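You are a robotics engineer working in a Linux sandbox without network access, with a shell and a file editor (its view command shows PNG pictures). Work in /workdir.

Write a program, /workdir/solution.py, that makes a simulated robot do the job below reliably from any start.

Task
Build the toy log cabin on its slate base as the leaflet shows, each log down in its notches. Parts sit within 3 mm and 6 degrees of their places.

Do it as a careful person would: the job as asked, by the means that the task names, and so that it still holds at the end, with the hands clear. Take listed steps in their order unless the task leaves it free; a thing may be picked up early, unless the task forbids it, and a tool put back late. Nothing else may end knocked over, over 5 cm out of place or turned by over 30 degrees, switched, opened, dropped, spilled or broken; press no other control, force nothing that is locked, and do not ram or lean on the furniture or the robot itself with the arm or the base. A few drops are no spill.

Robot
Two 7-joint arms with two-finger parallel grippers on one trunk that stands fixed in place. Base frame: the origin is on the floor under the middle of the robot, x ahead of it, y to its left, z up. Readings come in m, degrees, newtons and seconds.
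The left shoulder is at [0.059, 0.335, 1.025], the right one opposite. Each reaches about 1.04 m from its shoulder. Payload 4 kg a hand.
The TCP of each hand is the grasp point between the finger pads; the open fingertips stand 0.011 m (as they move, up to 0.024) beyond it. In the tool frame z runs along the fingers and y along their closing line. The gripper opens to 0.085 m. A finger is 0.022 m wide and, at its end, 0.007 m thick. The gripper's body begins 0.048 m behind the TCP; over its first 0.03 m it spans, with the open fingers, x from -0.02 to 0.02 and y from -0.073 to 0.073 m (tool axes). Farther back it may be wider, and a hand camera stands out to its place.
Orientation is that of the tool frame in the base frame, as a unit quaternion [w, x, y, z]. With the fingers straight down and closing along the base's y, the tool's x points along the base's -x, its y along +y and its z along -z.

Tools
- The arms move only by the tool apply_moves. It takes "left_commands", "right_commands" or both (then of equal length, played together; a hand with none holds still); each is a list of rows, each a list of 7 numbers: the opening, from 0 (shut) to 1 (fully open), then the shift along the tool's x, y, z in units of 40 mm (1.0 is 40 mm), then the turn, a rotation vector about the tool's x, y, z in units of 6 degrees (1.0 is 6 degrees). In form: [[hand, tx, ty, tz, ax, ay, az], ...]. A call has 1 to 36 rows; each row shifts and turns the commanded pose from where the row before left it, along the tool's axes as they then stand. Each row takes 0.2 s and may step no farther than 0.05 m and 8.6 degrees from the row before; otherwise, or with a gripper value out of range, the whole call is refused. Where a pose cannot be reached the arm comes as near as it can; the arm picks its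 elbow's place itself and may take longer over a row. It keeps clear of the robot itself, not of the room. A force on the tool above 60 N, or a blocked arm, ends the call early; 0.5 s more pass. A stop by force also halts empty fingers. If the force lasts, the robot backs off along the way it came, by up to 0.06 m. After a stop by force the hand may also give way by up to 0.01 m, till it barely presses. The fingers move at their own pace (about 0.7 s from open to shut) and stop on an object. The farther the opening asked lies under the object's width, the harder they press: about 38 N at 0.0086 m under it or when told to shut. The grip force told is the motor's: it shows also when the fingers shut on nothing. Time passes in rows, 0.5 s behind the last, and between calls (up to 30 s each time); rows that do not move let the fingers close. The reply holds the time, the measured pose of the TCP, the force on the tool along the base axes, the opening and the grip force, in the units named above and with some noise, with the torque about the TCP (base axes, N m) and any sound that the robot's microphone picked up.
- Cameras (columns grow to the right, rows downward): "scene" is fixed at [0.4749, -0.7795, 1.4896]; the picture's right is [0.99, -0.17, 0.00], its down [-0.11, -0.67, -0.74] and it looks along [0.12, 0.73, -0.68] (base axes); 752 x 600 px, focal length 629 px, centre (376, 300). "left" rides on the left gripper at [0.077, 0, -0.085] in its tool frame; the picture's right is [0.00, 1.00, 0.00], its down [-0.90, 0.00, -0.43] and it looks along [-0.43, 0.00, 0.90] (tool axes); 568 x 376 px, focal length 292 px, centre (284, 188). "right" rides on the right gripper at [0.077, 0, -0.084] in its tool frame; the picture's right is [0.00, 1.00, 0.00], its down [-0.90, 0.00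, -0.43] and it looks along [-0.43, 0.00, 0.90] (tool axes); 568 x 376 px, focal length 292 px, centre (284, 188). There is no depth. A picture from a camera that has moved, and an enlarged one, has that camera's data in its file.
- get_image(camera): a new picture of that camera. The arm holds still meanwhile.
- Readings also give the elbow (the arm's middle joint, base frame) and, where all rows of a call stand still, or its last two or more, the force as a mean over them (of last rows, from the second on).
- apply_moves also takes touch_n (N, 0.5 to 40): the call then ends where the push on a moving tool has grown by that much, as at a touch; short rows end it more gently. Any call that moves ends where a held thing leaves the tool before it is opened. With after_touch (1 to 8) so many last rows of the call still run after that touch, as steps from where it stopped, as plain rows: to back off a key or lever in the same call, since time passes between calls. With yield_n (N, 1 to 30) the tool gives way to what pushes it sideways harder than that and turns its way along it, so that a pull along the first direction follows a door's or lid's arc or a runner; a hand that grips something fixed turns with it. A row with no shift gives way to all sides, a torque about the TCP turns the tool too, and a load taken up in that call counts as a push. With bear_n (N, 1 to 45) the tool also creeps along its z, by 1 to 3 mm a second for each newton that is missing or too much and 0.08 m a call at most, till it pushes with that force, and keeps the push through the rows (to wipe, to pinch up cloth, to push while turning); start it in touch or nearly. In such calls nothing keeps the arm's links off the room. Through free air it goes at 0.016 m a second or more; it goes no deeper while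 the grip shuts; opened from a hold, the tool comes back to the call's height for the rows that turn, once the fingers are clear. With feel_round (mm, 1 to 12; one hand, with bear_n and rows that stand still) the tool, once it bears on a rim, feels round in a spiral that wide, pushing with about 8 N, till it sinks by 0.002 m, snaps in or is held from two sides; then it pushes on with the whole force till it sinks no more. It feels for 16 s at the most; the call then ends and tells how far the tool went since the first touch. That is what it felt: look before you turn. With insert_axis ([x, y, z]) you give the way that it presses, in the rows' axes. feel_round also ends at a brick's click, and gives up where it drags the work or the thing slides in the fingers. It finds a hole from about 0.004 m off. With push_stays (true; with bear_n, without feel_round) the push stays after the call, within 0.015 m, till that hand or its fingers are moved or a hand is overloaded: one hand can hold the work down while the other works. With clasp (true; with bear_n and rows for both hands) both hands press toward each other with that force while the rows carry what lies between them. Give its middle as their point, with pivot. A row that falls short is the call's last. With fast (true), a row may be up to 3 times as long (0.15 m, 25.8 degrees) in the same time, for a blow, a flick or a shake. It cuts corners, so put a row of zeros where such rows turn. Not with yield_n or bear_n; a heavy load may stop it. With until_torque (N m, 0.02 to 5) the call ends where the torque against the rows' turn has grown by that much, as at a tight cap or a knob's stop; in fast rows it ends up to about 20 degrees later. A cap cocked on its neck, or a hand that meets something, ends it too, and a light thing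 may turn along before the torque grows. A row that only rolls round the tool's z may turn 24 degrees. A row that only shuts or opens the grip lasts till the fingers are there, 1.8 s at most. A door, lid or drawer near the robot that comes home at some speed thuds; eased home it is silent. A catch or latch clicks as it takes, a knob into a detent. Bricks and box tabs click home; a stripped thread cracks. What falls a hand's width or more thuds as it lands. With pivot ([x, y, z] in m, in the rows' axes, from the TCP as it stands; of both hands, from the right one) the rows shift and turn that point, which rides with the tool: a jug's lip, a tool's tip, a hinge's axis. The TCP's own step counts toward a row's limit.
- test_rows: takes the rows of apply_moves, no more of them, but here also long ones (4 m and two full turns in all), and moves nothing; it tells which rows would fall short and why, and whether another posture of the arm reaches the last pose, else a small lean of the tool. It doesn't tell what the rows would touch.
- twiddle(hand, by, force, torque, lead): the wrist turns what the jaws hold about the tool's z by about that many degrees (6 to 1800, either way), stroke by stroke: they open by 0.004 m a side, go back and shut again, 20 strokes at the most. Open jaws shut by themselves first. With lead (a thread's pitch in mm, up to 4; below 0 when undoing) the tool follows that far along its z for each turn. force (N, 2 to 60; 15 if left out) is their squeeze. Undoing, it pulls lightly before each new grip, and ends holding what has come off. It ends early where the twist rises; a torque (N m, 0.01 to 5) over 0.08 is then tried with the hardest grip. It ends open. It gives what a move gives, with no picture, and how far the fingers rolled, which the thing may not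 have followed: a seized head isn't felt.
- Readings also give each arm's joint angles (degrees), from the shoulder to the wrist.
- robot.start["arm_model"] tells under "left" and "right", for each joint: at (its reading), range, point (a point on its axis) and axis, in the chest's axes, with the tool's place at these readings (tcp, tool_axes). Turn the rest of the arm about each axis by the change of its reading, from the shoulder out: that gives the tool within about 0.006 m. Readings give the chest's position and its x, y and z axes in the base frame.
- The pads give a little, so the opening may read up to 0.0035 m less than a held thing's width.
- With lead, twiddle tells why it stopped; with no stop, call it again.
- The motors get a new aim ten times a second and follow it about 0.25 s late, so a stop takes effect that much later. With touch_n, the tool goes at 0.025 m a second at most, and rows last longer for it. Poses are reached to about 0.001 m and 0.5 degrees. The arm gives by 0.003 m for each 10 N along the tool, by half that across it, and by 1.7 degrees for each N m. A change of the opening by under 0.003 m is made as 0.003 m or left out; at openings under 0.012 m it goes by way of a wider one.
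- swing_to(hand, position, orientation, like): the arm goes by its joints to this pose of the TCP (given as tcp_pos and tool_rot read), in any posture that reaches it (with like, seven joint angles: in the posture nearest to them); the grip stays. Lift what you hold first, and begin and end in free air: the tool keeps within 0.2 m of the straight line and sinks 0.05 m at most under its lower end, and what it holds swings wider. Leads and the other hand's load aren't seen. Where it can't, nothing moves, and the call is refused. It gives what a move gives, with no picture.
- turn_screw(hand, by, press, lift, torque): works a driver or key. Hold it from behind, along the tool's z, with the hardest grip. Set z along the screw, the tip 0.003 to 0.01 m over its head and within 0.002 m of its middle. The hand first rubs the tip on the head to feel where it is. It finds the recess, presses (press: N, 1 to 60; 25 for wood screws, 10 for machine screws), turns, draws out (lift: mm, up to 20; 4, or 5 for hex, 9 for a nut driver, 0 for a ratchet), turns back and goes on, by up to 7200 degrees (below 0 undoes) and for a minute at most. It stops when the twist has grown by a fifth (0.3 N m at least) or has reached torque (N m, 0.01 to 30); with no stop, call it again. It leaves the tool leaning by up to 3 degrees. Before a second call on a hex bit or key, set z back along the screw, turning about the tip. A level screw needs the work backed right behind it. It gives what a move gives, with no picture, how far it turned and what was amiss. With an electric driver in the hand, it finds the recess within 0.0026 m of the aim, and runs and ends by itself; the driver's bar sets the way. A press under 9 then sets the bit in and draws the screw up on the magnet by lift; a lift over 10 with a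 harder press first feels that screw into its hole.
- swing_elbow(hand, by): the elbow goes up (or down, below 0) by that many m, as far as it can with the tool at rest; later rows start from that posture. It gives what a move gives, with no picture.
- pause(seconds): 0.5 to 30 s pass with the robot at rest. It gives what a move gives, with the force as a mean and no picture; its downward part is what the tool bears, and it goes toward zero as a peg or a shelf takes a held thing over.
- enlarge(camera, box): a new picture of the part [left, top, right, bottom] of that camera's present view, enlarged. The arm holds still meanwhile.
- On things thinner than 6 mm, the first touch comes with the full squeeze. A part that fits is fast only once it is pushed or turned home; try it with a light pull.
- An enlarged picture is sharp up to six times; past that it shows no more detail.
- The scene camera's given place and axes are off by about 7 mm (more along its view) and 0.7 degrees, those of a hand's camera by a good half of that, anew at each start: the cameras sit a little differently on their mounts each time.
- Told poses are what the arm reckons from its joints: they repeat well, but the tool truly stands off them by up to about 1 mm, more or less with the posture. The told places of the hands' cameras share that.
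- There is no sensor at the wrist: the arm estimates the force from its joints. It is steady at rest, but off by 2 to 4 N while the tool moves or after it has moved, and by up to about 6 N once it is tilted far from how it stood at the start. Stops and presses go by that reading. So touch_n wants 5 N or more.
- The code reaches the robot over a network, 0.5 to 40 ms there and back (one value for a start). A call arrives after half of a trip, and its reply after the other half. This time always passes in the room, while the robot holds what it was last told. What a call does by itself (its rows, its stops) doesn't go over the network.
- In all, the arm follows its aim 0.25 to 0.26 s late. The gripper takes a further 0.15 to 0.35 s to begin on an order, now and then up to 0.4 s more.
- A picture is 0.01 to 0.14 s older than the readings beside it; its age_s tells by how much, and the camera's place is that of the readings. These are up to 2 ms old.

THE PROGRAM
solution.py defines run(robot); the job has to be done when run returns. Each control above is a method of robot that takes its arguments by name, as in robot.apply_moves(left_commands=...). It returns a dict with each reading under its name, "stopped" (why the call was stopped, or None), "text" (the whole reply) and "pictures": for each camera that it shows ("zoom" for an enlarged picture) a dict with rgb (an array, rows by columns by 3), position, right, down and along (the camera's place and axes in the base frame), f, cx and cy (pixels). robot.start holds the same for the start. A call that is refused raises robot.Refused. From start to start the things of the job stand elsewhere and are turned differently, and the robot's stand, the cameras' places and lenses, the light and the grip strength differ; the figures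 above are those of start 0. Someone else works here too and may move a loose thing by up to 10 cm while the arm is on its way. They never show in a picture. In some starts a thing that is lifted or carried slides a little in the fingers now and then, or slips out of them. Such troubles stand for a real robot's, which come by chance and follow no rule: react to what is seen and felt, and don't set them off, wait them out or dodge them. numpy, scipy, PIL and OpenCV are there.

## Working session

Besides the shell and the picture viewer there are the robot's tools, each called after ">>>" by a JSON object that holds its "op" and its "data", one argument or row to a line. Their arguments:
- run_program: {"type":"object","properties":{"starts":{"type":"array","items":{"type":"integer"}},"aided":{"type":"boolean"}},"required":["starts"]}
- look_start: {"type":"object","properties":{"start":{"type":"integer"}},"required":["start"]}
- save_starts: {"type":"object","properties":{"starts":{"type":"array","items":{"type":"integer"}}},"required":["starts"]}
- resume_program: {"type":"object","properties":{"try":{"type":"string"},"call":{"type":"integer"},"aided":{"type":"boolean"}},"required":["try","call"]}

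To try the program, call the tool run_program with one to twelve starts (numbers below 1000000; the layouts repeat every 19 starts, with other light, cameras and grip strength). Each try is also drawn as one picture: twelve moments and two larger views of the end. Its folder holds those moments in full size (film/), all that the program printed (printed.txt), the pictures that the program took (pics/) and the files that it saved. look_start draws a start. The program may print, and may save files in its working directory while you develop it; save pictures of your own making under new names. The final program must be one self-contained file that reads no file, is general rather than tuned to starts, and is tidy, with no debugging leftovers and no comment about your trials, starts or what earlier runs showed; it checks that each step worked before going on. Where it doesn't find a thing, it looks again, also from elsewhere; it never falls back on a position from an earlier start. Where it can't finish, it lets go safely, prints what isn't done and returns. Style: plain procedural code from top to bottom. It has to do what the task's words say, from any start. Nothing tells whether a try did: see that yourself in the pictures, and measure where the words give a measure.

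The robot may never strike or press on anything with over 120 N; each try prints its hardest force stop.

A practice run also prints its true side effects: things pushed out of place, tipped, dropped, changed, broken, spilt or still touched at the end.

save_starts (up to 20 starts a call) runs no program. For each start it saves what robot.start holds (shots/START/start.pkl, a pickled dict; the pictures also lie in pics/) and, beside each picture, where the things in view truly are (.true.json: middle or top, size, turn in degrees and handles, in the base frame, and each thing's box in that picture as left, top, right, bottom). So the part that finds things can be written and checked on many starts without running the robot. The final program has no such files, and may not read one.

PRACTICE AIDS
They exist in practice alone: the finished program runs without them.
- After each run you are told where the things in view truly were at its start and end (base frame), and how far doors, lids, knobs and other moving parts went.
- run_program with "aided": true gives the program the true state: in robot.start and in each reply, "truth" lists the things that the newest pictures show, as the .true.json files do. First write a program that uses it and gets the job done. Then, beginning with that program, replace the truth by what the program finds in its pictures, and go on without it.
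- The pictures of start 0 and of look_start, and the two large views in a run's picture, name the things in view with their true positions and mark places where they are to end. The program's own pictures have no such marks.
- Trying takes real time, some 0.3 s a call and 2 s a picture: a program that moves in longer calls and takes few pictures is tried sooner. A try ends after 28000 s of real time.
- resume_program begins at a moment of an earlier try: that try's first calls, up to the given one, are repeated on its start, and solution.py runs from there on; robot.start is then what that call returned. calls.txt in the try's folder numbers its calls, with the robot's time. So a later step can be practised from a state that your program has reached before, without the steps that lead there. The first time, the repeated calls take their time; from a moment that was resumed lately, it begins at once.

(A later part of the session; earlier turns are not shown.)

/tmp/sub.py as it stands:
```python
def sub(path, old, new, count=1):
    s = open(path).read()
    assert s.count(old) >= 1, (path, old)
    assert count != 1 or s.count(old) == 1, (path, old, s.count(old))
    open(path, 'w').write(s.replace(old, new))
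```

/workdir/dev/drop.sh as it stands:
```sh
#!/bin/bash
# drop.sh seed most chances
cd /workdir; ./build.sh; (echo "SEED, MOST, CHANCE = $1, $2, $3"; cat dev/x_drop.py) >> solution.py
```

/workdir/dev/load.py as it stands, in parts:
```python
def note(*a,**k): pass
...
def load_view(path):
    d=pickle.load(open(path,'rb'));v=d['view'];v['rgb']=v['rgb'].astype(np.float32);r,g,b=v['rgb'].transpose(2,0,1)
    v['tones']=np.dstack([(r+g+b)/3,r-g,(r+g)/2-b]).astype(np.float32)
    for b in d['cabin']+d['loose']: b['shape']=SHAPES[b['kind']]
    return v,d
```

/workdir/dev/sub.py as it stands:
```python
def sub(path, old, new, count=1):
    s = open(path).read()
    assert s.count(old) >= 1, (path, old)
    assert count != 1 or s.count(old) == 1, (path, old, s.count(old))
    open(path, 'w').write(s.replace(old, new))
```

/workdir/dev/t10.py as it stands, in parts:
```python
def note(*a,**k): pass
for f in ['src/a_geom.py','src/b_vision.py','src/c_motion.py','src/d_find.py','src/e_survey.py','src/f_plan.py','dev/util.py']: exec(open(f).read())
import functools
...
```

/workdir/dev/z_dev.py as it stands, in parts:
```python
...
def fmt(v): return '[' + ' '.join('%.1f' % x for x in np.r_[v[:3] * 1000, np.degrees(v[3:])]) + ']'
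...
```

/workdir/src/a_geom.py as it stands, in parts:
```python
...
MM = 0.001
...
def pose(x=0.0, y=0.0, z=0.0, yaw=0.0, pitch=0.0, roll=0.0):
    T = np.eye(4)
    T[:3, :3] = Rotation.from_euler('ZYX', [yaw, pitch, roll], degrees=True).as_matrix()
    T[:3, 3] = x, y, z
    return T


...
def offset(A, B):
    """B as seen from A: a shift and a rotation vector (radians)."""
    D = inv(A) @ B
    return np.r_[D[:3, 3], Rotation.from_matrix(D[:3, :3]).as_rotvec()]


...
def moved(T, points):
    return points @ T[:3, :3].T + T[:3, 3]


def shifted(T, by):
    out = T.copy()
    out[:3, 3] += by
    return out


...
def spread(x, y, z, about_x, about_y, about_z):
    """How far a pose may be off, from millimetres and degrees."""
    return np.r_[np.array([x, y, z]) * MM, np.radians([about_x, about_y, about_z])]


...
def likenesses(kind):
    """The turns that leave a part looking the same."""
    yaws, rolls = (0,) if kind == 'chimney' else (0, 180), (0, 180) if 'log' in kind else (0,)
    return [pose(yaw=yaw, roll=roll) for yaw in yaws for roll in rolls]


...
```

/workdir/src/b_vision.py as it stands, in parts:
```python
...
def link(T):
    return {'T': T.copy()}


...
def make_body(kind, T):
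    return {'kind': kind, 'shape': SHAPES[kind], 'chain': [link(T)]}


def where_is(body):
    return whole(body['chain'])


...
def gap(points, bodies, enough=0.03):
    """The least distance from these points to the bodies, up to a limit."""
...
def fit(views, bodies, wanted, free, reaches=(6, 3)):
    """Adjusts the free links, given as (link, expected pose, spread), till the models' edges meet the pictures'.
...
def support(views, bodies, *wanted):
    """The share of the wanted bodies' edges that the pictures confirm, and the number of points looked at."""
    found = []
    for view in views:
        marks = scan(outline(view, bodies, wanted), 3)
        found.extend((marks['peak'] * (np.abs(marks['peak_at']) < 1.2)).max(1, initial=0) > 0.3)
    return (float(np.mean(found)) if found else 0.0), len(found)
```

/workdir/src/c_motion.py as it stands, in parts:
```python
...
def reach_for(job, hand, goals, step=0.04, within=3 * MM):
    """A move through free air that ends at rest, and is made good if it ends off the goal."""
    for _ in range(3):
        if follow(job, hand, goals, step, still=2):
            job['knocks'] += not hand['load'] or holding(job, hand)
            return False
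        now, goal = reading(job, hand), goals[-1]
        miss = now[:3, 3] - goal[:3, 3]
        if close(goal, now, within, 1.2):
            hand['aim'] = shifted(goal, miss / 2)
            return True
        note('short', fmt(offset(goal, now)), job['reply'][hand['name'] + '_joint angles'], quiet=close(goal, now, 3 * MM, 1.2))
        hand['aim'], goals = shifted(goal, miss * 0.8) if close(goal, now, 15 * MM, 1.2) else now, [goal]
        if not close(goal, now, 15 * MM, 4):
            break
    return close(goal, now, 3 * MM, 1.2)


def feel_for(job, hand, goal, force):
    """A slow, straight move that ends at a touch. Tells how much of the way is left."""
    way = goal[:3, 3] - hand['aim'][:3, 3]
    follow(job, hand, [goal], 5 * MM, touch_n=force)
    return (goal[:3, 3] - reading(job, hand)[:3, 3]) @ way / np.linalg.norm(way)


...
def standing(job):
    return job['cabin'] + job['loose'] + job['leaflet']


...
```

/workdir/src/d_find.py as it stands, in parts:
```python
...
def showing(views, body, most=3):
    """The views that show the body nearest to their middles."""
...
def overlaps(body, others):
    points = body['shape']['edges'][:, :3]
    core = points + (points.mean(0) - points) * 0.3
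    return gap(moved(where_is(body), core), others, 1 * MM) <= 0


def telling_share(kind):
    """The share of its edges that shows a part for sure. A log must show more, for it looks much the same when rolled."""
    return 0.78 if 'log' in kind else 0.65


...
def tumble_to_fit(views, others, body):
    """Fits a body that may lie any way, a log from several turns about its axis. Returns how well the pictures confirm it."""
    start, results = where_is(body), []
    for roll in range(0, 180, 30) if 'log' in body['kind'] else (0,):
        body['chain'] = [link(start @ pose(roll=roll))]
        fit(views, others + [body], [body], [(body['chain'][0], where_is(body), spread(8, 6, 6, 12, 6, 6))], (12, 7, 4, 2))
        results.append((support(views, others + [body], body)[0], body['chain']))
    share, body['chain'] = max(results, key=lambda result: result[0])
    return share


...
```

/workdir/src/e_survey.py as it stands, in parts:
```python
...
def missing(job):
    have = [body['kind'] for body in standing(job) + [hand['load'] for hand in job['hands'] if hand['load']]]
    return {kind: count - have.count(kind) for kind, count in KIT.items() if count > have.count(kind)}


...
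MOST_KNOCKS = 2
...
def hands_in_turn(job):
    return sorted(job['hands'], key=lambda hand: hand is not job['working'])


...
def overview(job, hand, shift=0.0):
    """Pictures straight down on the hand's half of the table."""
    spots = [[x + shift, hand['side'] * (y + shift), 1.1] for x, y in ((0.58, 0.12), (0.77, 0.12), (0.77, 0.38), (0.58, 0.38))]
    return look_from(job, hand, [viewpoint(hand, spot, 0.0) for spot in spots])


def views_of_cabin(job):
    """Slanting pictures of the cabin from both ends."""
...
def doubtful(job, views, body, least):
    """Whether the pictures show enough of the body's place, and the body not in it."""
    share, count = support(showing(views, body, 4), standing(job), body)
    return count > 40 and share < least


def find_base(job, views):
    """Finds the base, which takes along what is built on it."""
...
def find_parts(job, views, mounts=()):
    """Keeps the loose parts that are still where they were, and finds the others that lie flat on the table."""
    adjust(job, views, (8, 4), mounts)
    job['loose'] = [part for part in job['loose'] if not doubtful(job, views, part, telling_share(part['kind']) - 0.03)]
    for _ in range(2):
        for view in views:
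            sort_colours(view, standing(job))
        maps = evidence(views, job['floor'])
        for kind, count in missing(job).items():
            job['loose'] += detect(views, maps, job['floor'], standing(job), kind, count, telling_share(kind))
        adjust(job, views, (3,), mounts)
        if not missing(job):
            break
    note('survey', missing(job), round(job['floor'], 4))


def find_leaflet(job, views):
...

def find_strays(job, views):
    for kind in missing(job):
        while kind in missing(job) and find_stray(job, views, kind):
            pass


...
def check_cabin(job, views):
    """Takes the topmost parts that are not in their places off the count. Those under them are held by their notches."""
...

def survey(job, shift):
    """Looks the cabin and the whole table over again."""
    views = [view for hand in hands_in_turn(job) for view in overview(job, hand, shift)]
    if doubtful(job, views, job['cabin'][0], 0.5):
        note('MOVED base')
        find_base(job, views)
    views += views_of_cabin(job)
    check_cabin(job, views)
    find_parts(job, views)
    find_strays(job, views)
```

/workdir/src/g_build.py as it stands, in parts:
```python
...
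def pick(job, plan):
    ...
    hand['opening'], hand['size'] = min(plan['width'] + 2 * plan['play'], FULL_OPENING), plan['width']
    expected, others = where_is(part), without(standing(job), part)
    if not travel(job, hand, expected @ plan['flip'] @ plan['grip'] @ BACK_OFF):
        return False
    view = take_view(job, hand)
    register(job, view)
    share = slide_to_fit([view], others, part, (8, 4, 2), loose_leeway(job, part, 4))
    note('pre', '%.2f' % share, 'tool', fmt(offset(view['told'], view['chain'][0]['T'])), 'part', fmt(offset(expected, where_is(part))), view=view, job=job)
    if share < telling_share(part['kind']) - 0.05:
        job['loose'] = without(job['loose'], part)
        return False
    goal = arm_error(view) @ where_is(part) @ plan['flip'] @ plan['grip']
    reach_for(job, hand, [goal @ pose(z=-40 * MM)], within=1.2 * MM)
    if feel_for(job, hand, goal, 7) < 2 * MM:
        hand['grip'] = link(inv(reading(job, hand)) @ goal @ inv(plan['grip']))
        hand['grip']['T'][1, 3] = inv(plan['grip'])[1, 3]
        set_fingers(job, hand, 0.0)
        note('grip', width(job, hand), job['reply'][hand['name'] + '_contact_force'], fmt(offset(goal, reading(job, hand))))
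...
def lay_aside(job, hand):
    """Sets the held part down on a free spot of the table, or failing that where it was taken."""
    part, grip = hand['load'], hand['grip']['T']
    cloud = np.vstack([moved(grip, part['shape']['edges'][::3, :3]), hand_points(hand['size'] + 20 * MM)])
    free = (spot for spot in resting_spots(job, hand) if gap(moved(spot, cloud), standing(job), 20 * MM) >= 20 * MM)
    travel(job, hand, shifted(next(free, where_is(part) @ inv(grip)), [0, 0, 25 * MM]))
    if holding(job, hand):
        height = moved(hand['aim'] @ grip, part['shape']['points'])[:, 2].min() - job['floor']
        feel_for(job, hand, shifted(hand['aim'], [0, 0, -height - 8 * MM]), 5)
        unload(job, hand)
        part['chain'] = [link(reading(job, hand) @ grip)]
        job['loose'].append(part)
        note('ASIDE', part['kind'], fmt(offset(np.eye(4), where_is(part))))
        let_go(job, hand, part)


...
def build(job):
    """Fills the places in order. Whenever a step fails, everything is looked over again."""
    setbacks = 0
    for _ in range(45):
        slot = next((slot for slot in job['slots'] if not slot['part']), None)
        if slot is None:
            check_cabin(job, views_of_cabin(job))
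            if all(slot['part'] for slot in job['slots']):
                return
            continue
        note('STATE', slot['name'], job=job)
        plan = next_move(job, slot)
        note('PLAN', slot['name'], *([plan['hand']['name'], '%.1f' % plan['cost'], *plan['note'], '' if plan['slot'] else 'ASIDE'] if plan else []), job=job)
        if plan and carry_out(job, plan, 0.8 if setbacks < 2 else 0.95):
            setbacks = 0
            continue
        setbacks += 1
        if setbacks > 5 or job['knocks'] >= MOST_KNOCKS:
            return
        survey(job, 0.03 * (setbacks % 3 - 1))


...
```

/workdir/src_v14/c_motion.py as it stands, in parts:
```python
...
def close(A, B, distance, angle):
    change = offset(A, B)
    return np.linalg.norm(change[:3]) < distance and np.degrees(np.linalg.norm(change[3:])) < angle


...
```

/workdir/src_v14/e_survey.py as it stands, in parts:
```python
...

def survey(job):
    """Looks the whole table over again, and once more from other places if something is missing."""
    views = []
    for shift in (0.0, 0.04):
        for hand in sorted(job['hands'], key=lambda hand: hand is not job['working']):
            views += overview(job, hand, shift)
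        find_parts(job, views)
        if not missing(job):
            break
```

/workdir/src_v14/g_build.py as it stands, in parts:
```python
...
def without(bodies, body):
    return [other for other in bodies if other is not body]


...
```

View /workdir/dev/m.png

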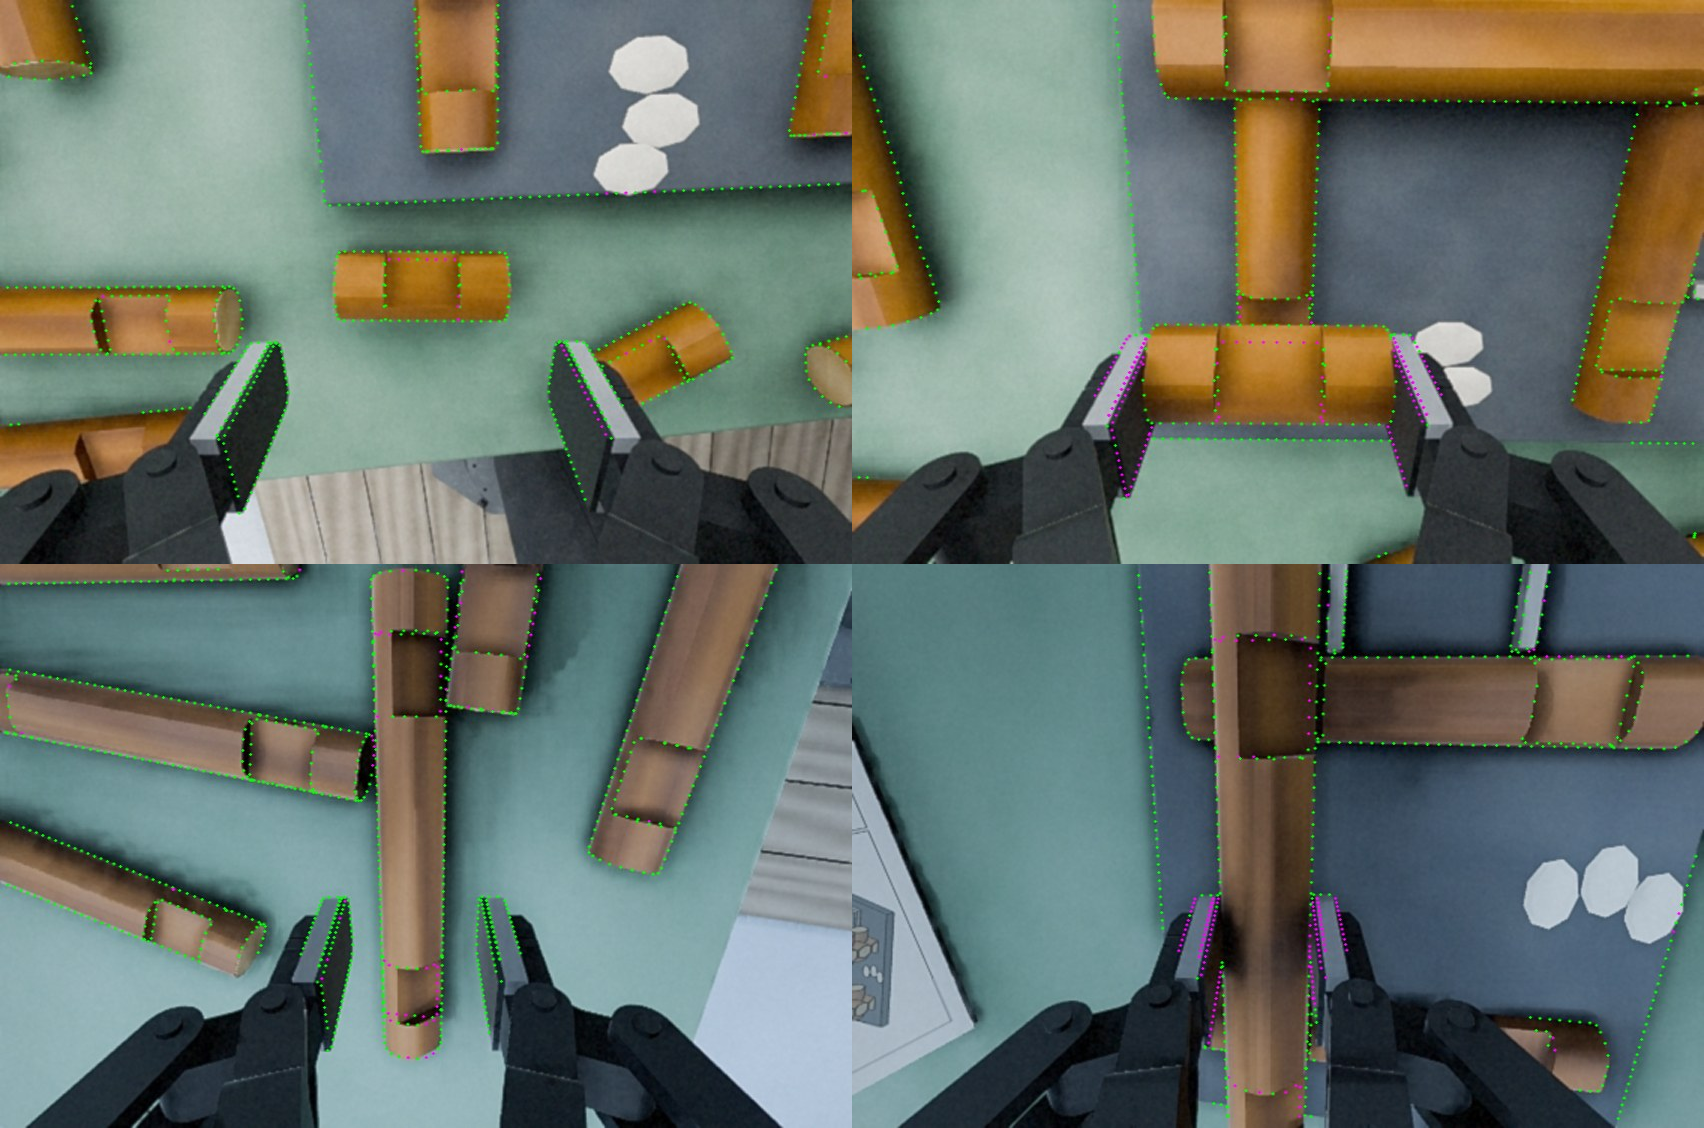

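View /workdir/runs/021_start33/v017.jpg

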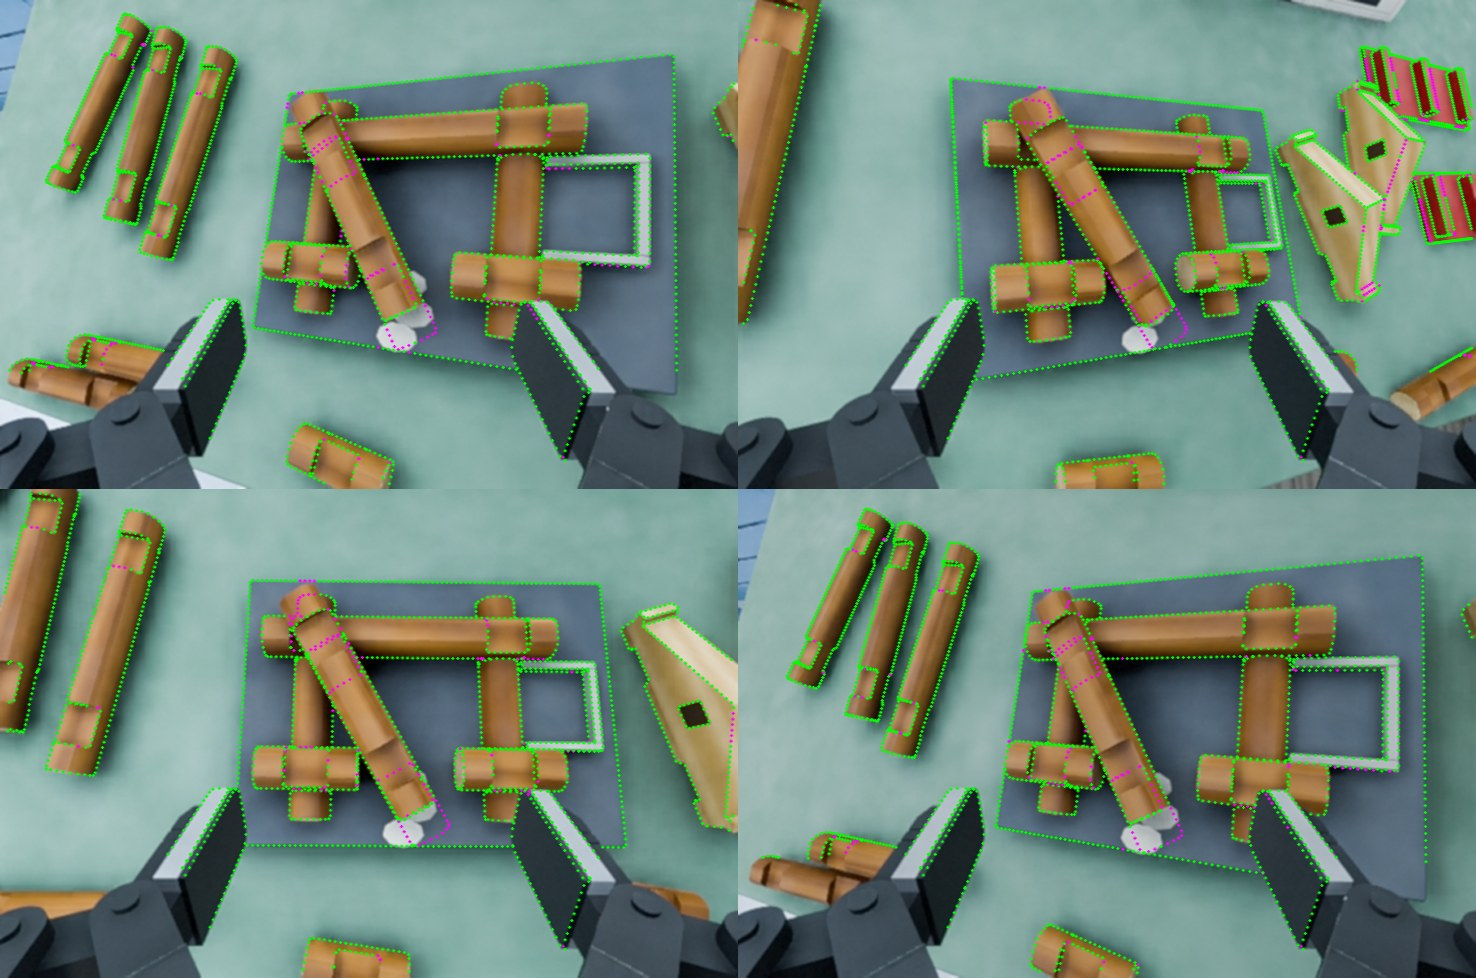

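```bash
cd /workdir && awk '$1>=98 && $1<=115' runs/021_start4/notes.txt | cut -c1-190; awk '$1>=527 && $1<=560' runs/021_start4/notes.txt | cut -c1-190; awk '$1>=64 && $1<=88' runs/021_start1/notes.txt | cut -c1-190; cat dev/t31.py; cat dev/load.py; grep -h -E 'wrist|UNTWIST' runs/021_*/notes.txt | cut -c1-120 | head -20
```

```text
  98 seat lower back long log [-0.1 -0.2 0.1 -0.0 0.1 0.3] worst 0.06 
  98 confirm 0.97 #4
  98 ~STATE lower left stub log call 42
  98 PLAN lower left stub log left 0.6 [6.  4.9 6. ] [ 0.54  0.16  0.76  9.81  1.94 11.16] [ 0.66  0.14  0.78  9.97 -0.82 -4.72]  
 104 pre 0.96 tool [-0.1 0.1 -0.2 0.1 -0.0 0.0] part [-0.0 -0.0 0.0 -0.0 0.0 0.0] #5
 110 grip 0.0 [-2.0, 1.9, 3.6] [-0.3 -0.0 -1.9 0.1 -0.0 -0.2] 
 113 blocked [-0.3 0.1 -2.1 0.1 -0.1 -0.1] 
 527 STRAY stub log [-0.05 -0.47 -0.49 -0.5  -0.41 -0.46 -0.06] 0.97 [665.8 138.9 767.9 -128.6 -124.6 1.8] #14
 527 ~STATE lower left stub log call 260
 527 PLAN lower left stub log left 0.7 [6.  4.9 6. ] [ 0.54  0.08  0.76  9.1   4.15 24.51] [ 0.66  0.14  0.78  9.97 -0.82 -4.68]  
 532 pre 0.99 tool [-0.6 -0.0 -0.1 0.0 -0.1 0.0] part [0.1 -0.0 -0.1 -0.0 -0.0 -0.0] #15
 537 grip 0.064 [-0.6, 1.1, -0.3] [-0.3 0.9 -0.2 0.1 -0.2 -0.5] 
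 540 load 1 0.78 0.92 tool [-0.7 0.3 -0.2 0.1 -0.1 -0.0] grip [0.0 -0.3 -0.7 0.2 -0.1 0.4] #16
 542 short [3.0 0.2 -12.5 0.3 0.3 -0.4] [26.3, 51.2, 14.6, 75.3, -12.5, 45.2, -5.9] 
 543 short [3.7 0.4 -6.4 0.1 0.8 -0.4] [26.2, 51.5, 14.3, 75.9, -12.7, 43.6, -5.7] 
 544 short [2.7 0.4 -0.7 -0.0 1.1 -0.5] [26.1, 51.9, 14.1, 76.5, -12.9, 42.4, -5.6] 
 544 AGAIN 
 546 short [-2.7 -0.2 14.5 0.2 -0.3 -0.2] [26.0, 52.0, 14.1, 75.3, -12.4, 44.8, -5.5] 
 547 short [-6.5 -1.2 5.0 0.5 -1.4 -0.0] [26.1, 51.2, 14.3, 75.0, -12.0, 46.9, -5.7] 
 548 load 30 0.74 0.89 tool [-0.0 0.7 0.2 0.2 -0.0 0.0] grip [-0.5 2.2 10.8 0.8 -0.0 0.3] #17
 548 NO ROOM 
 553 ~stopped stopped in row 3 (left hand): the force on the tool changed by as much as was asked; the commanded pose now lies on the row's line, as far along as the tool got 
 554 ASIDE stub log [537.4 76.4 773.8 -0.3 0.2 114.0] 
 558 aside 0.076 
  64 ~STATE lower back long log call 27
  64 PLAN lower back long log left 4.0 [4.5 2.8 6. ] [ 0.75  0.24  0.77 10.08 13.87 -1.13] [   0.76    0.02    0.79   12.15  -12.09 -100.  ]  
  78 pre 0.99 tool [-0.5 -0.1 -0.2 -0.2 0.1 -0.0] part [-0.0 -0.1 0.2 -0.0 -0.0 -0.0] #1
  83 grip 0.0 [0.6, 0.3, 0.8] [0.1 0.1 0.4 -0.1 -0.1 0.1] 
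  86 blocked [0.1 0.1 0.4 -0.1 -0.1 0.1] 
# t31.py pkl kind [nviews]: stray search on recorded views
exec(open('dev/load.py').read())
import sys,time
d=pickle.load(open(sys.argv[1],'rb')); kind=sys.argv[2]
views=d['views'][:int(sys.argv[3])] if len(sys.argv)>3 else d['views']
for v in views:
    v['rgb']=v['rgb'].astype(np.float32);r,g,b=v['rgb'].transpose(2,0,1); v['tones']=np.dstack([(r+g+b)/3,r-g,(r+g)/2-b]).astype(np.float32)
known=d['cabin']+d['loose']+d.get('leaflet',[])
for b in known: b['shape']=SHAPES[b['kind']]
for v in views: sort_colours(v,known)
t=time.time()
for T in stray_poses(views,d['floor'],kind,6):
    body=make_body(kind,T); sh=tumble_to_fit(showing(views[::-1],body,4),known,body)
    print(fmt(offset(np.eye(4),T)),'%.2f'%sh,fmt(offset(np.eye(4),where_is(body))))
print(time.time()-t, [(t['centre'],t['yaw'],t['tilt']) for t in d['truth'] or [] if t['name'].startswith(kind)])
def note(*a,**k): pass
import glob
for f in sorted(glob.glob('src/[a-z]_*.py'))+['dev/util.py']: exec(open(f).read())
np.set_printoptions(suppress=True,linewidth=200)
def load_view(path):
    d=pickle.load(open(path,'rb'));v=d['view'];v['rgb']=v['rgb'].astype(np.float32);r,g,b=v['rgb'].transpose(2,0,1)
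    v['tones']=np.dstack([(r+g+b)/3,r-g,(r+g)/2-b]).astype(np.float32)
    for b in d['cabin']+d['loose']: b['shape']=SHAPES[b['kind']]
    return v,d
 442 ~wrist right [32.1, 34.3, -33.6, 114.9, 79.0, 47.8, -122.2] 
 446 ~wrist right [48.9, 49.4, -21.4, 115.6, 95.6, 58.5, -155.1] 
 453 ~wrist right [48.0, 50.8, -20.6, 114.8, 97.5, 57.7, -155.5] 
 454 ~wrist right [45.7, 55.0, -18.5, 112.3, 102.5, 56.0, -156.9] 
 456 ~wrist right [46.0, 55.2, -18.5, 112.4, 102.7, 56.5, -157.4] 
 458 ~wrist right [-10.4, 39.4, -37.9, 124.5, 111.2, 24.2, -160.9] 
 532 ~wrist right [16.0, 37.5, -46.4, 117.4, 87.3, 51.7, -121.7] 
 547 ~wrist right [29.4, 55.4, -20.9, 96.2, 103.8, 50.4, -135.6] 
 551 ~wrist right [29.6, 57.3, -20.6, 95.8, 104.8, 50.3, -137.1] 
 553 ~wrist right [29.5, 57.2, -20.6, 95.6, 104.7, 50.2, -136.8] 
 554 ~wrist right [29.9, 58.5, -20.2, 95.6, 106.1, 50.6, -138.5] 
 555 ~wrist right [29.7, 58.4, -20.3, 95.5, 105.9, 50.3, -138.2] 
 556 ~wrist right [29.7, 58.3, -20.3, 95.5, 105.9, 50.3, -138.2] 
 558 ~wrist right [31.9, 52.7, -22.3, 101.1, 101.9, 53.1, -138.5] 
 835 ~wrist right [-4.6, 53.0, -43.3, 89.6, 79.2, 43.8, -81.6] 
 839 ~wrist right [-4.2, 54.7, -42.3, 88.5, 80.2, 42.9, -81.8] 
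 841 ~wrist right [-2.9, 59.1, -39.6, 85.0, 82.5, 40.8, -82.3] 
 843 ~wrist right [-2.9, 59.0, -39.7, 85.1, 82.4, 40.9, -82.2] 
 912 ~wrist right [-5.5, 63.0, -26.2, 78.1, 108.8, 40.0, -113.7] 
 918 ~wrist right [-5.5, 64.8, -25.8, 75.8, 108.9, 39.2, -112.8] 
```

```bash
cd /workdir && cp -r src src_v21 && cat > /tmp/e1.py <<'E'
exec(open('dev/sub.py').read())
sub('src/d_find.py', """    points = body['shape']['edges'][:, :3]
    core = points + (points.mean(0) - points) * 0.3
    return gap(moved(where_is(body), core), others, 1 * MM) <= 0
""", """    pieces = [piece['points'] for piece in body['shape']['solids']]
    core = np.vstack([points + (points.mean(0) - points) * share for points in pieces for share in (0.45, 0.7, 0.9)])
    return gap(moved(where_is(body), core), others, 1 * MM) <= 0
""")
sub('src/d_find.py', '''    """Fits a body that may lie any way, a log from several turns about its axis. Returns how well the pictures confirm it."""
    start, results = where_is(body), []
    for roll in range(0, 180, 30) if 'log' in body['kind'] else (0,):
        body['chain'] = [link(start @ pose(roll=roll))]
        fit(views, others + [body], [body], [(body['chain'][0], where_is(body), spread(8, 6, 6, 12, 6, 6))], (12, 7, 4, 2))
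        results.append((support(views, others + [body], body)[0], body['chain']))
    share, body['chain'] = max(results, key=lambda result: result[0])
    return share
''', '''    """Fits a body that may lie any way, from several starts. Returns how well the pictures confirm it."""
    rolls, shifts = [pose(roll=roll) for roll in range(0, 180, 30)], [pose(x=x * MM) for x in (-24, -12, 12, 24)]
    best, share = where_is(body), 0.0
    for changes in (rolls, shifts, rolls) if 'log' in body['kind'] else (rolls[:1], rolls[:1]):
        for start in [best @ change for change in changes] if share < 0.9 else []:
            body['chain'] = [link(start)]
            fit(views, others + [body], [body], [(body['chain'][0], start, spread(8, 6, 6, 12, 6, 6))], (12, 7, 4, 2))
            now = support(views, others + [body], body)[0]
            if now > share:
                best, share = where_is(body), now
    body['chain'] = [link(best)]
    return share


def proves_rolled(views, others, body):
    """A log looks much the same when it rests on its side, so one that is not quite confirmed is tried at other turns."""
    share, twin = support(views, others + [body], body)[0], make_body(body['kind'], where_is(body))
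    if 'log' not in body['kind'] or share > 0.93 or tumble_to_fit(views, others, twin) < share + 0.04:
        return False
    if any(close(where_is(body) @ turn, where_is(twin), 0.03, 10) for turn in likenesses(body['kind'])):
        return False
    note('STRAY rolled', body['kind'], '%.2f' % share, fmt(offset(where_is(body), where_is(twin))))
    body['chain'] = twin['chain']
    return True
''')
sub('src/e_survey.py', """        if not missing(job):
            break
    note('survey'""", """        if not missing(job):
            break
    for part in job['loose']:
        proves_rolled(showing(views, part, 4), without(standing(job), part), part)
    note('survey'""")
sub('src/e_survey.py', '''def survey(job, shift):
    """Looks the cabin and the whole table over again."""
    views = [view for hand in hands_in_turn(job) for view in overview(job, hand, shift)]
    if doubtful(job, views, job['cabin'][0], 0.5):
        note('MOVED base')
        find_base(job, views)
    views += views_of_cabin(job)
    check_cabin(job, views)
    find_parts(job, views)
    find_strays(job, views)
''', '''def survey(job):
    """Looks the cabin and the whole table over again, and from other places if a part is still missing."""
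    for shift in (0.0, 0.035, -0.035):
        views = [view for hand in hands_in_turn(job) for view in overview(job, hand, shift)]
        if doubtful(job, views, job['cabin'][0], 0.5):
            note('MOVED base')
            find_base(job, views)
        views += views_of_cabin(job)
        check_cabin(job, views)
        find_parts(job, views)
        find_strays(job, views)
        if not missing(job):
            break
''')
sub('src/e_survey.py', """    find_strays(job, views)
    return True
""", """    find_strays(job, views)
    if missing(job):
        survey(job)
    return True
""")
sub('src/g_build.py', """        setbacks += 1
        if setbacks > 5 or job['knocks'] >= MOST_KNOCKS:
            return
        survey(job, 0.03 * (setbacks % 3 - 1))
""", """        setbacks += 1 if plan else 3
        if setbacks > 7 or job['knocks'] >= MOST_KNOCKS:
            return
        survey(job)
""")
sub('src/g_build.py', """    if share < telling_share(part['kind']) - 0.05:
        job['loose']""", """    if proves_rolled([view], others, part):
        return False
    if share < telling_share(part['kind']) - 0.05:
        job['loose']""")
sub('src/g_build.py', """        feel_for(job, hand, shifted(hand['aim'], [0, 0, -height - 8 * MM]), 5)
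""", """        goal = shifted(hand['aim'], [0, 0, -height - 8 * MM])
        if feel_for(job, hand, goal, 5) > 10 * MM:
            feel_for(job, hand, goal, 10)
""")
sub('src/c_motion.py', """        note('short', fmt(""", """        if np.linalg.norm(job['reply'][hand['name'] + '_contact_force']) > 14:
            note('blocked way', fmt(offset(goal, now)), job['reply'][hand['name'] + '_contact_force'])
            return False
        note('short', fmt(""")
sub('src/c_motion.py', '''"""A move through free air that ends at rest, and is made good if it ends off the goal."""''', '''"""A move through free air that ends at rest. If it ends off the goal, that is made good unless something is in the way."""''')
E
python3 /tmp/e1.py && ./build.sh && python3 dev/t31.py runs/021_start33/v016.pkl 'short log' && python3 dev/t31.py runs/021_start33/v019.pkl 'short log'
cat > dev/t32.py <<'E'
# rolled check on all 'pre' views of the given runs
exec(open('dev/load.py').read())
import sys,re,time
for run in sys.argv[1:]:
    for l in open(run+'/notes.txt'):
        w=l.split()
        if w[1]=='pre' and 0.5<float(w[2])<=0.94:
            v,d=load_view('%s/v%03d.pkl'%(run,int(w[-1][1:])))
            tool=v['chain'][0]['T']; tip=moved(tool,np.array([0,0,0.06]))
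            part=min(d['loose'],key=lambda b:gap(tip[None],[b],0.2))
            if 'log' not in part['kind']: continue
            others=d['cabin']+without(d['loose'],part); t=time.time()
            twin=make_body(part['kind'],where_is(part)); s=tumble_to_fit([v],others,twin)
            print(run[5:],w[-1],part['kind'],w[2],'%.2f'%s,fmt(offset(where_is(part),where_is(twin))),'%.1fs'%(time.time()-t))
E
python3 dev/t32.py runs/020_* runs/021_*
```

```text
1641 solution.py
[696.38 99.10 764.24 -3.17 13.72 25.87] 0.91 [699.60 104.58 779.29 -9.79 -10.07 29.39]
[697.24 101.14 778.19 4.48 -16.07 30.94] 0.91 [699.59 104.58 779.30 163.76 43.13 15.00]
[674.09 87.92 767.71 -2.75 11.72 26.34] 0.91 [699.62 104.56 779.30 164.04 43.29 14.90]
[671.84 84.39 755.83 -0.82 3.18 29.03] 0.90 [699.70 104.55 779.11 163.57 43.20 15.61]
[686.02 93.55 769.66 -4.89 21.85 24.93] 0.91 [699.59 104.58 779.31 163.95 43.21 14.92]
[700.35 100.93 766.05 13.02 2.96 -153.93] 0.91 [699.60 104.58 779.28 13.55 -13.12 -149.50]
10.556405782699585 [([0.53, 0.365, 0.752], -88.0, 0), ([0.562, 0.292, 0.752], -89.0, 180), ([0.537, -0.259, 0.752], -81.0, 0), ([0.699, 0.106, 0.779], 30.0, 13)]
[700.85 104.11 781.76 5.92 -22.22 29.47] 0.64 [700.45 105.02 779.22 -10.48 -10.78 29.56]
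[699.70 100.75 755.77 -1.11 4.63 26.95] 0.61 [700.44 104.99 779.23 -9.97 -10.78 29.68]
[701.29 102.34 769.81 28.22 7.70 -147.14] 0.64 [700.44 105.02 779.21 14.43 -14.08 -149.18]
[668.16 84.00 755.00 -0.44 -0.11 -152.42] 0.49 [684.74 95.52 776.37 12.24 -10.61 -149.75]
[688.78 97.16 762.82 -14.76 -3.26 -154.44] 0.61 [700.40 105.03 779.23 -43.89 163.60 -11.89]
[686.35 98.45 778.74 34.04 11.13 -140.35] 0.65 [700.41 105.00 779.16 -43.67 163.62 -13.16]
18.938883304595947 [([0.53, 0.365, 0.752], -88.0, 0), ([0.562, 0.292, 0.752], -89.0, 180), ([0.688, 0.128, 0.798], 10.0, 16), ([0.7, 0.106, 0.779], 31.0, 13)]
020_start19 #13 short log 0.88 0.92 [-0.01 -0.06 0.15 176.01 0.06 -0.28] 0.3s
020_start19 #17 short log 0.87 0.89 [-0.00 0.09 0.12 3.29 0.16 0.01] 0.7s
020_start19 #21 long log 0.91 0.92 [-0.13 -0.03 0.11 -0.87 -0.29 -0.04] 0.3s
020_start19 #37 short log 0.92 0.96 [-0.03 -0.07 0.08 174.02 -0.07 -0.02] 0.3s
020_start19 #42 short log 0.89 0.90 [0.01 -0.01 0.12 -0.18 -0.14 0.00] 0.7s
020_start19 #46 long log 0.92 0.92 [-0.03 0.01 0.01 0.19 -0.08 -0.02] 0.3s
020_start19 #50 long log 0.85 0.92 [-0.08 0.06 0.62 4.06 -0.60 0.02] 0.3s
020_start20 #14 short log 0.94 0.95 [-0.03 0.04 0.03 2.58 -0.00 -0.03] 0.3s
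020_start20 #18 short log 0.89 0.92 [-0.07 0.04 0.06 3.77 -0.18 -0.02] 0.3s
020_start20 #36 short log 0.92 0.94 [0.00 -0.01 0.03 -0.78 0.04 -0.00] 0.2s
020_start20 #40 short log 0.88 0.93 [-0.00 0.03 0.18 4.95 0.32 0.03] 0.3s
020_start20 #50 long log 0.92 0.93 [-0.10 -0.04 0.07 175.55 -0.03 0.23] 0.3s
020_start22 #5 stub log 0.94 0.95 [-0.06 -0.14 0.27 177.89 0.30 -0.80] 0.2s
020_start22 #9 stub log 0.94 0.95 [0.02 -0.15 0.74 1.37 -0.46 -0.15] 0.2s
020_start22 #13 short log 0.93 0.97 [0.01 0.06 0.06 2.75 0.04 -0.01] 0.3s
020_start22 #18 short log 0.90 0.94 [0.02 0.07 0.33 2.60 -0.41 0.00] 0.3s
020_start22 #31 stub log 0.88 0.89 [-0.02 -0.18 0.74 165.27 -0.21 0.25] 0.5s
020_start22 #40 short log 0.94 0.97 [0.00 0.09 0.02 3.21 0.08 -0.00] 0.2s
020_start22 #49 long log 0.93 0.95 [0.01 -0.11 0.06 174.61 0.05 0.01] 0.2s
020_start23 #1 long log 0.93 0.94 [-0.00 0.02 -0.15 179.17 0.02 -0.12] 0.3s
020_start23 #9 stub log 0.90 0.90 [0.02 0.01 0.04 -4.89 -0.22 -0.06] 0.5s
020_start23 #13 short log 0.90 0.96 [-0.01 0.09 -0.01 4.59 -0.08 -0.03] 0.2s
020_start23 #17 short log 0.89 0.97 [0.00 0.11 0.13 4.35 0.17 0.00] 0.2s
020_start23 #27 stub log 0.93 0.91 [-0.01 -0.09 0.72 0.35 0.12 0.04] 0.2s
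020_start23 #31 stub log 0.93 0.95 [0.00 -0.20 0.45 177.26 -0.03 0.38] 0.2s
020_start23 #37 short log 0.84 0.89 [-0.02 0.09 0.30 4.83 0.27 -0.03] 0.7s
020_start23 #41 short log 0.92 0.98 [0.02 0.10 0.05 3.23 0.10 -0.02] 0.3s
020_start23 #49 long log 0.91 0.95 [-0.08 -0.09 0.09 175.45 0.02 0.15] 0.3s
020_start25 #1 long log 0.94 0.94 [0.20 0.07 0.21 0.61 0.49 -0.12] 0.3s
020_start25 #5 stub log 0.90 0.90 [0.03 -0.08 0.50 162.19 -0.18 0.27] 0.2s
020_start25 #9 stub log 0.92 0.92 [-0.02 -0.05 0.54 -3.70 0.42 0.07] 0.2s
020_start25 #13 short log 0.87 0.92 [-0.04 -0.08 0.20 173.35 0.14 -0.43] 0.3s
020_start25 #18 short log 0.88 0.94 [0.04 -0.00 0.10 -6.51 0.30 0.13] 0.3s
020_start25 #27 stub log 0.90 0.91 [-0.01 -0.15 0.38 -1.67 0.10 0.05] 0.2s
020_start25 #32 stub log 0.94 1.00 [0.08 -0.25 0.82 8.53 -0.35 -0.15] 0.2s
020_start25 #36 short log 0.89 0.94 [-0.04 -0.10 0.36 173.55 0.11 -0.79] 0.3s
020_start25 #40 short log 0.89 0.92 [-0.04 -0.02 -0.12 173.52 0.08 0.13] 0.3s
020_start25 #48 long log 0.89 0.92 [0.00 -0.04 -0.06 173.32 -0.07 -0.02] 0.3s
020_start27 #2 long log 0.94 0.94 [-0.14 -0.01 0.05 -0.36 -0.29 -0.05] 0.3s
020_start27 #10 stub log 0.91 0.91 [-0.04 -0.11 0.25 24.52 0.31 -0.06] 0.2s
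020_start27 #14 short log 0.88 0.91 [-0.00 0.07 0.24 4.40 0.23 -0.00] 0.3s
020_start27 #32 stub log 0.94 0.99 [0.09 -0.28 0.71 9.07 -0.53 -0.18] 0.2s
020_start27 #36 short log 0.91 0.96 [-0.02 -0.05 0.16 173.54 0.09 -0.31] 0.3s
020_start27 #40 short log 0.87 0.94 [-0.03 0.08 0.06 7.29 -0.18 0.00] 0.3s
020_start27 #44 long log 0.92 0.92 [0.03 0.01 0.02 0.38 0.07 -0.02] 0.3s
020_start27 #48 long log 0.90 0.94 [-0.07 0.02 -0.09 4.32 -0.16 -0.02] 0.3s
020_start28 #13 short log 0.94 0.96 [-0.00 0.04 0.02 1.99 -0.05 -0.01] 0.3s
020_start28 #17 short log 0.87 0.90 [-0.05 -0.06 0.06 172.35 -0.03 0.18] 0.7s
020_start28 #30 stub log 0.88 0.88 [-0.03 -0.01 0.45 1.60 -0.11 -0.02] 0.5s
020_start28 #38 short log 0.89 0.93 [0.01 0.11 0.20 4.44 -0.22 0.02] 0.2s
020_start30 #1 long log 0.93 0.94 [-0.16 -0.01 0.04 -1.72 -0.34 -0.03] 0.3s
020_start30 #5 stub log 0.94 0.91 [0.08 -0.16 0.58 -1.02 -0.79 -0.17] 0.2s
020_start30 #13 short log 0.89 0.93 [-0.10 -0.07 0.28 171.57 -0.02 0.66] 0.3s
020_start30 #17 short log 0.91 0.94 [-0.00 -0.07 0.09 -3.90 -0.16 -0.05] 0.2s
020_start30 #22 long log 0.90 0.93 [-0.09 -0.00 0.08 177.66 -0.01 0.31] 0.3s
020_start30 #27 stub log 0.89 0.90 [0.03 -0.05 0.09 -2.20 -0.51 -0.16] 0.2s
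020_start30 #36 short log 0.87 0.90 [-0.12 -0.13 0.20 -6.26 -0.66 -0.01] 0.7s
020_start30 #40 short log 0.85 0.90 [0.02 0.07 0.06 3.56 0.09 0.02] 0.7s
020_start30 #45 long log 0.94 0.96 [0.06 0.03 0.19 178.89 -0.07 -0.44] 0.3s
020_start30 #49 long log 0.89 0.91 [0.03 -0.05 0.49 -3.45 0.43 0.02] 0.3s
020_start32 #1 long log 0.92 0.92 [0.03 0.02 0.07 1.04 0.10 -0.01] 0.3s
020_start32 #13 short log 0.92 0.95 [-0.03 -0.06 0.04 175.64 -0.01 0.11] 0.3s
020_start32 #17 short log 0.88 0.89 [-0.04 -0.04 0.03 177.81 0.05 0.23] 0.7s
020_start32 #34 short log 0.87 0.92 [-0.07 -0.04 0.09 176.41 0.07 0.46] 0.3s
020_start32 #42 long log 0.93 0.93 [-0.00 -0.02 0.10 -1.15 -0.02 0.01] 0.3s
020_start32 #46 long log 0.89 0.92 [-0.01 -0.07 0.03 -3.98 0.01 0.00] 0.3s
020_start33 #3 long log 0.94 0.96 [-0.06 -0.08 0.06 176.06 0.04 0.24] 0.3s
020_start36 #9 stub log 0.91 0.99 [-0.01 -0.28 1.08 6.52 -0.11 -0.03] 0.2s
020_start36 #13 short log 0.89 0.93 [-0.02 0.07 0.08 3.18 -0.18 0.00] 0.3s
020_start36 #17 short log 0.84 0.86 [-0.12 -0.00 0.27 171.79 -0.12 1.19] 0.7s
020_start36 #31 stub log 0.88 0.89 [0.08 -0.16 0.77 164.47 -0.41 0.86] 0.5s
020_start36 #35 short log 0.87 0.95 [-0.02 0.00 0.04 -3.74 -0.04 0.05] 0.2s
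020_start36 #39 short log 0.86 0.89 [-0.10 0.04 0.18 170.35 -0.00 1.22] 0.7s
020_start36 #49 long log 0.89 0.94 [0.05 -0.05 -0.02 174.37 -0.04 -0.08] 0.3s
020_start37 #13 short log 0.91 0.92 [-0.04 -0.09 0.37 175.23 0.11 -0.58] 0.3s
020_start37 #17 short log 0.88 0.93 [-0.03 0.05 -0.04 3.41 -0.04 -0.03] 0.3s
020_start37 #31 stub log 0.91 0.93 [-0.05 -0.11 0.52 161.02 0.37 -0.47] 0.2s
020_start37 #39 short log 0.86 0.95 [0.05 -0.19 -0.00 173.55 -0.04 -0.22] 0.3s
020_start37 #47 long log 0.91 0.93 [-0.04 -0.08 0.27 174.85 -0.00 0.35] 0.3s
021_start1 #15 stub log 0.93 0.92 [0.00 0.02 -0.00 -0.08 -0.04 -0.04] 0.2s
021_start1 #17 stub log 0.92 0.93 [-0.05 0.05 0.10 0.63 0.39 -0.09] 0.2s
021_start1 #21 short log 0.91 0.92 [0.03 0.08 0.30 5.13 0.37 0.01] 0.3s
021_start1 #26 short log 0.86 0.89 [-0.05 -0.13 -0.17 176.04 0.00 0.57] 0.7s
021_start1 #38 stub log 0.94 0.97 [-0.01 -0.28 0.83 10.66 -0.07 -0.04] 0.2s
021_start1 #47 short log 0.85 0.90 [-0.07 0.05 0.02 4.29 -0.04 -0.08] 0.2s
021_start1 #56 long log 0.92 0.91 [-0.06 -0.02 0.02 -1.54 -0.09 0.01] 0.3s
021_start3 #1 long log 0.94 0.95 [-0.04 -0.07 0.16 175.51 -0.03 0.23] 0.3s
021_start3 #13 short log 0.90 0.91 [0.04 0.03 -0.08 1.43 0.25 0.04] 0.2s
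021_start3 #17 short log 0.90 0.94 [0.04 -0.12 -0.15 176.77 -0.06 0.03] 0.3s
021_start3 #22 short log 0.94 0.94 [-0.00 -0.08 -0.08 -3.47 -0.09 -0.01] 0.2s
021_start3 #26 long log 0.86 0.93 [0.09 0.07 0.10 4.29 0.25 0.00] 0.3s
021_start3 #28 long log 0.93 0.94 [-0.00 0.02 0.00 1.24 0.01 0.00] 0.3s
021_start3 #46 short log 0.91 0.96 [0.02 0.04 -0.04 3.49 0.03 -0.06] 0.3s
021_start3 #51 long log 0.89 0.93 [-0.04 0.06 0.03 5.14 -0.06 -0.03] 0.3s
021_start3 #55 long log 0.89 0.91 [0.11 0.05 -0.09 3.11 0.25 -0.02] 0.3s
021_start33 #1 long log 0.90 0.94 [-0.06 -0.01 0.05 -1.95 -0.12 0.01] 0.3s
021_start33 #5 stub log 0.89 0.90 [-0.01 -0.13 0.66 0.28 0.13 -0.00] 0.2s
021_start33 #9 stub log 0.91 0.92 [-0.09 -0.23 0.71 -2.03 0.86 0.11] 0.2s
021_start33 #13 short log 0.87 0.96 [0.01 0.10 0.28 4.32 0.26 -0.01] 0.3s
021_start33 #14 short log 0.87 0.96 [0.02 0.10 0.02 3.95 -0.02 0.03] 0.2s
021_start33 #15 short log 0.90 0.95 [0.03 0.10 -0.02 3.68 0.04 0.02] 0.2s
021_start33 #18 short log 0.92 0.95 [-0.00 0.06 -0.06 3.10 0.09 -0.01] 0.2s
021_start33 #24 short log 0.88 0.89 [0.12 0.01 -0.26 3.64 0.70 -0.11] 0.7s
021_start4 #7 stub log 0.88 0.93 [-0.07 -0.14 0.22 46.18 0.50 -0.03] 0.2s
021_start4 #18 stub log 0.88 0.89 [-0.01 0.00 0.35 1.63 0.10 -0.01] 0.5s
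021_start6 #9 stub log 0.92 0.89 [-0.01 -0.02 0.36 -2.67 0.05 -0.04] 0.5s
021_start6 #18 stub log 0.91 0.97 [0.03 -0.09 0.42 8.46 -0.54 -0.19] 0.2s
021_start6 #22 short log 0.91 0.92 [-0.02 -0.07 0.14 175.75 0.01 -0.26] 0.3s
021_start6 #23 short log 0.93 0.94 [0.00 -0.01 0.04 0.00 0.05 -0.01] 0.3s
021_start6 #27 short log 0.89 0.92 [-0.04 0.07 0.11 3.30 -0.03 0.01] 0.3s
021_start6 #28 short log 0.89 0.93 [0.01 0.05 0.11 4.72 0.09 -0.03] 0.3s
021_start6 #32 long log 0.94 0.95 [-0.08 -0.02 0.12 0.43 -0.28 -0.06] 0.3s
021_start6 #44 short log 0.92 0.97 [0.01 -0.08 0.12 174.92 0.05 -0.39] 0.3s
021_start6 #48 short log 0.92 0.93 [-0.03 0.04 0.11 5.08 0.00 0.01] 0.3s
021_start6 #58 long log 0.86 0.92 [0.05 0.05 0.65 5.17 0.60 0.01] 0.3s
021_start9 #7 long log 0.84 0.99 [-0.17 -0.00 -0.25 134.21 -0.01 -0.01] 0.3s
```

```bash
cd /workdir && python3 - <<'E'
exec(open('dev/sub.py').read())
sub('src/d_find.py', "share > 0.93 or tumble_to_fit(views, others, twin) < share + 0.04:", "share > 0.93 or tumble_to_fit(views, others, twin) < share + 0.03:")
sub('src/d_find.py', "where_is(twin), 0.03, 10)", "where_is(twin), 0.03, 27)")
E
dev/drop.sh 5 2 "{'log':0.0,'gable':0.5,'roof':0.4,'chimney':0.6}"; rm -f runs/01[0-5]_*/v*.pkl
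```

```text
1641 solution.py
```

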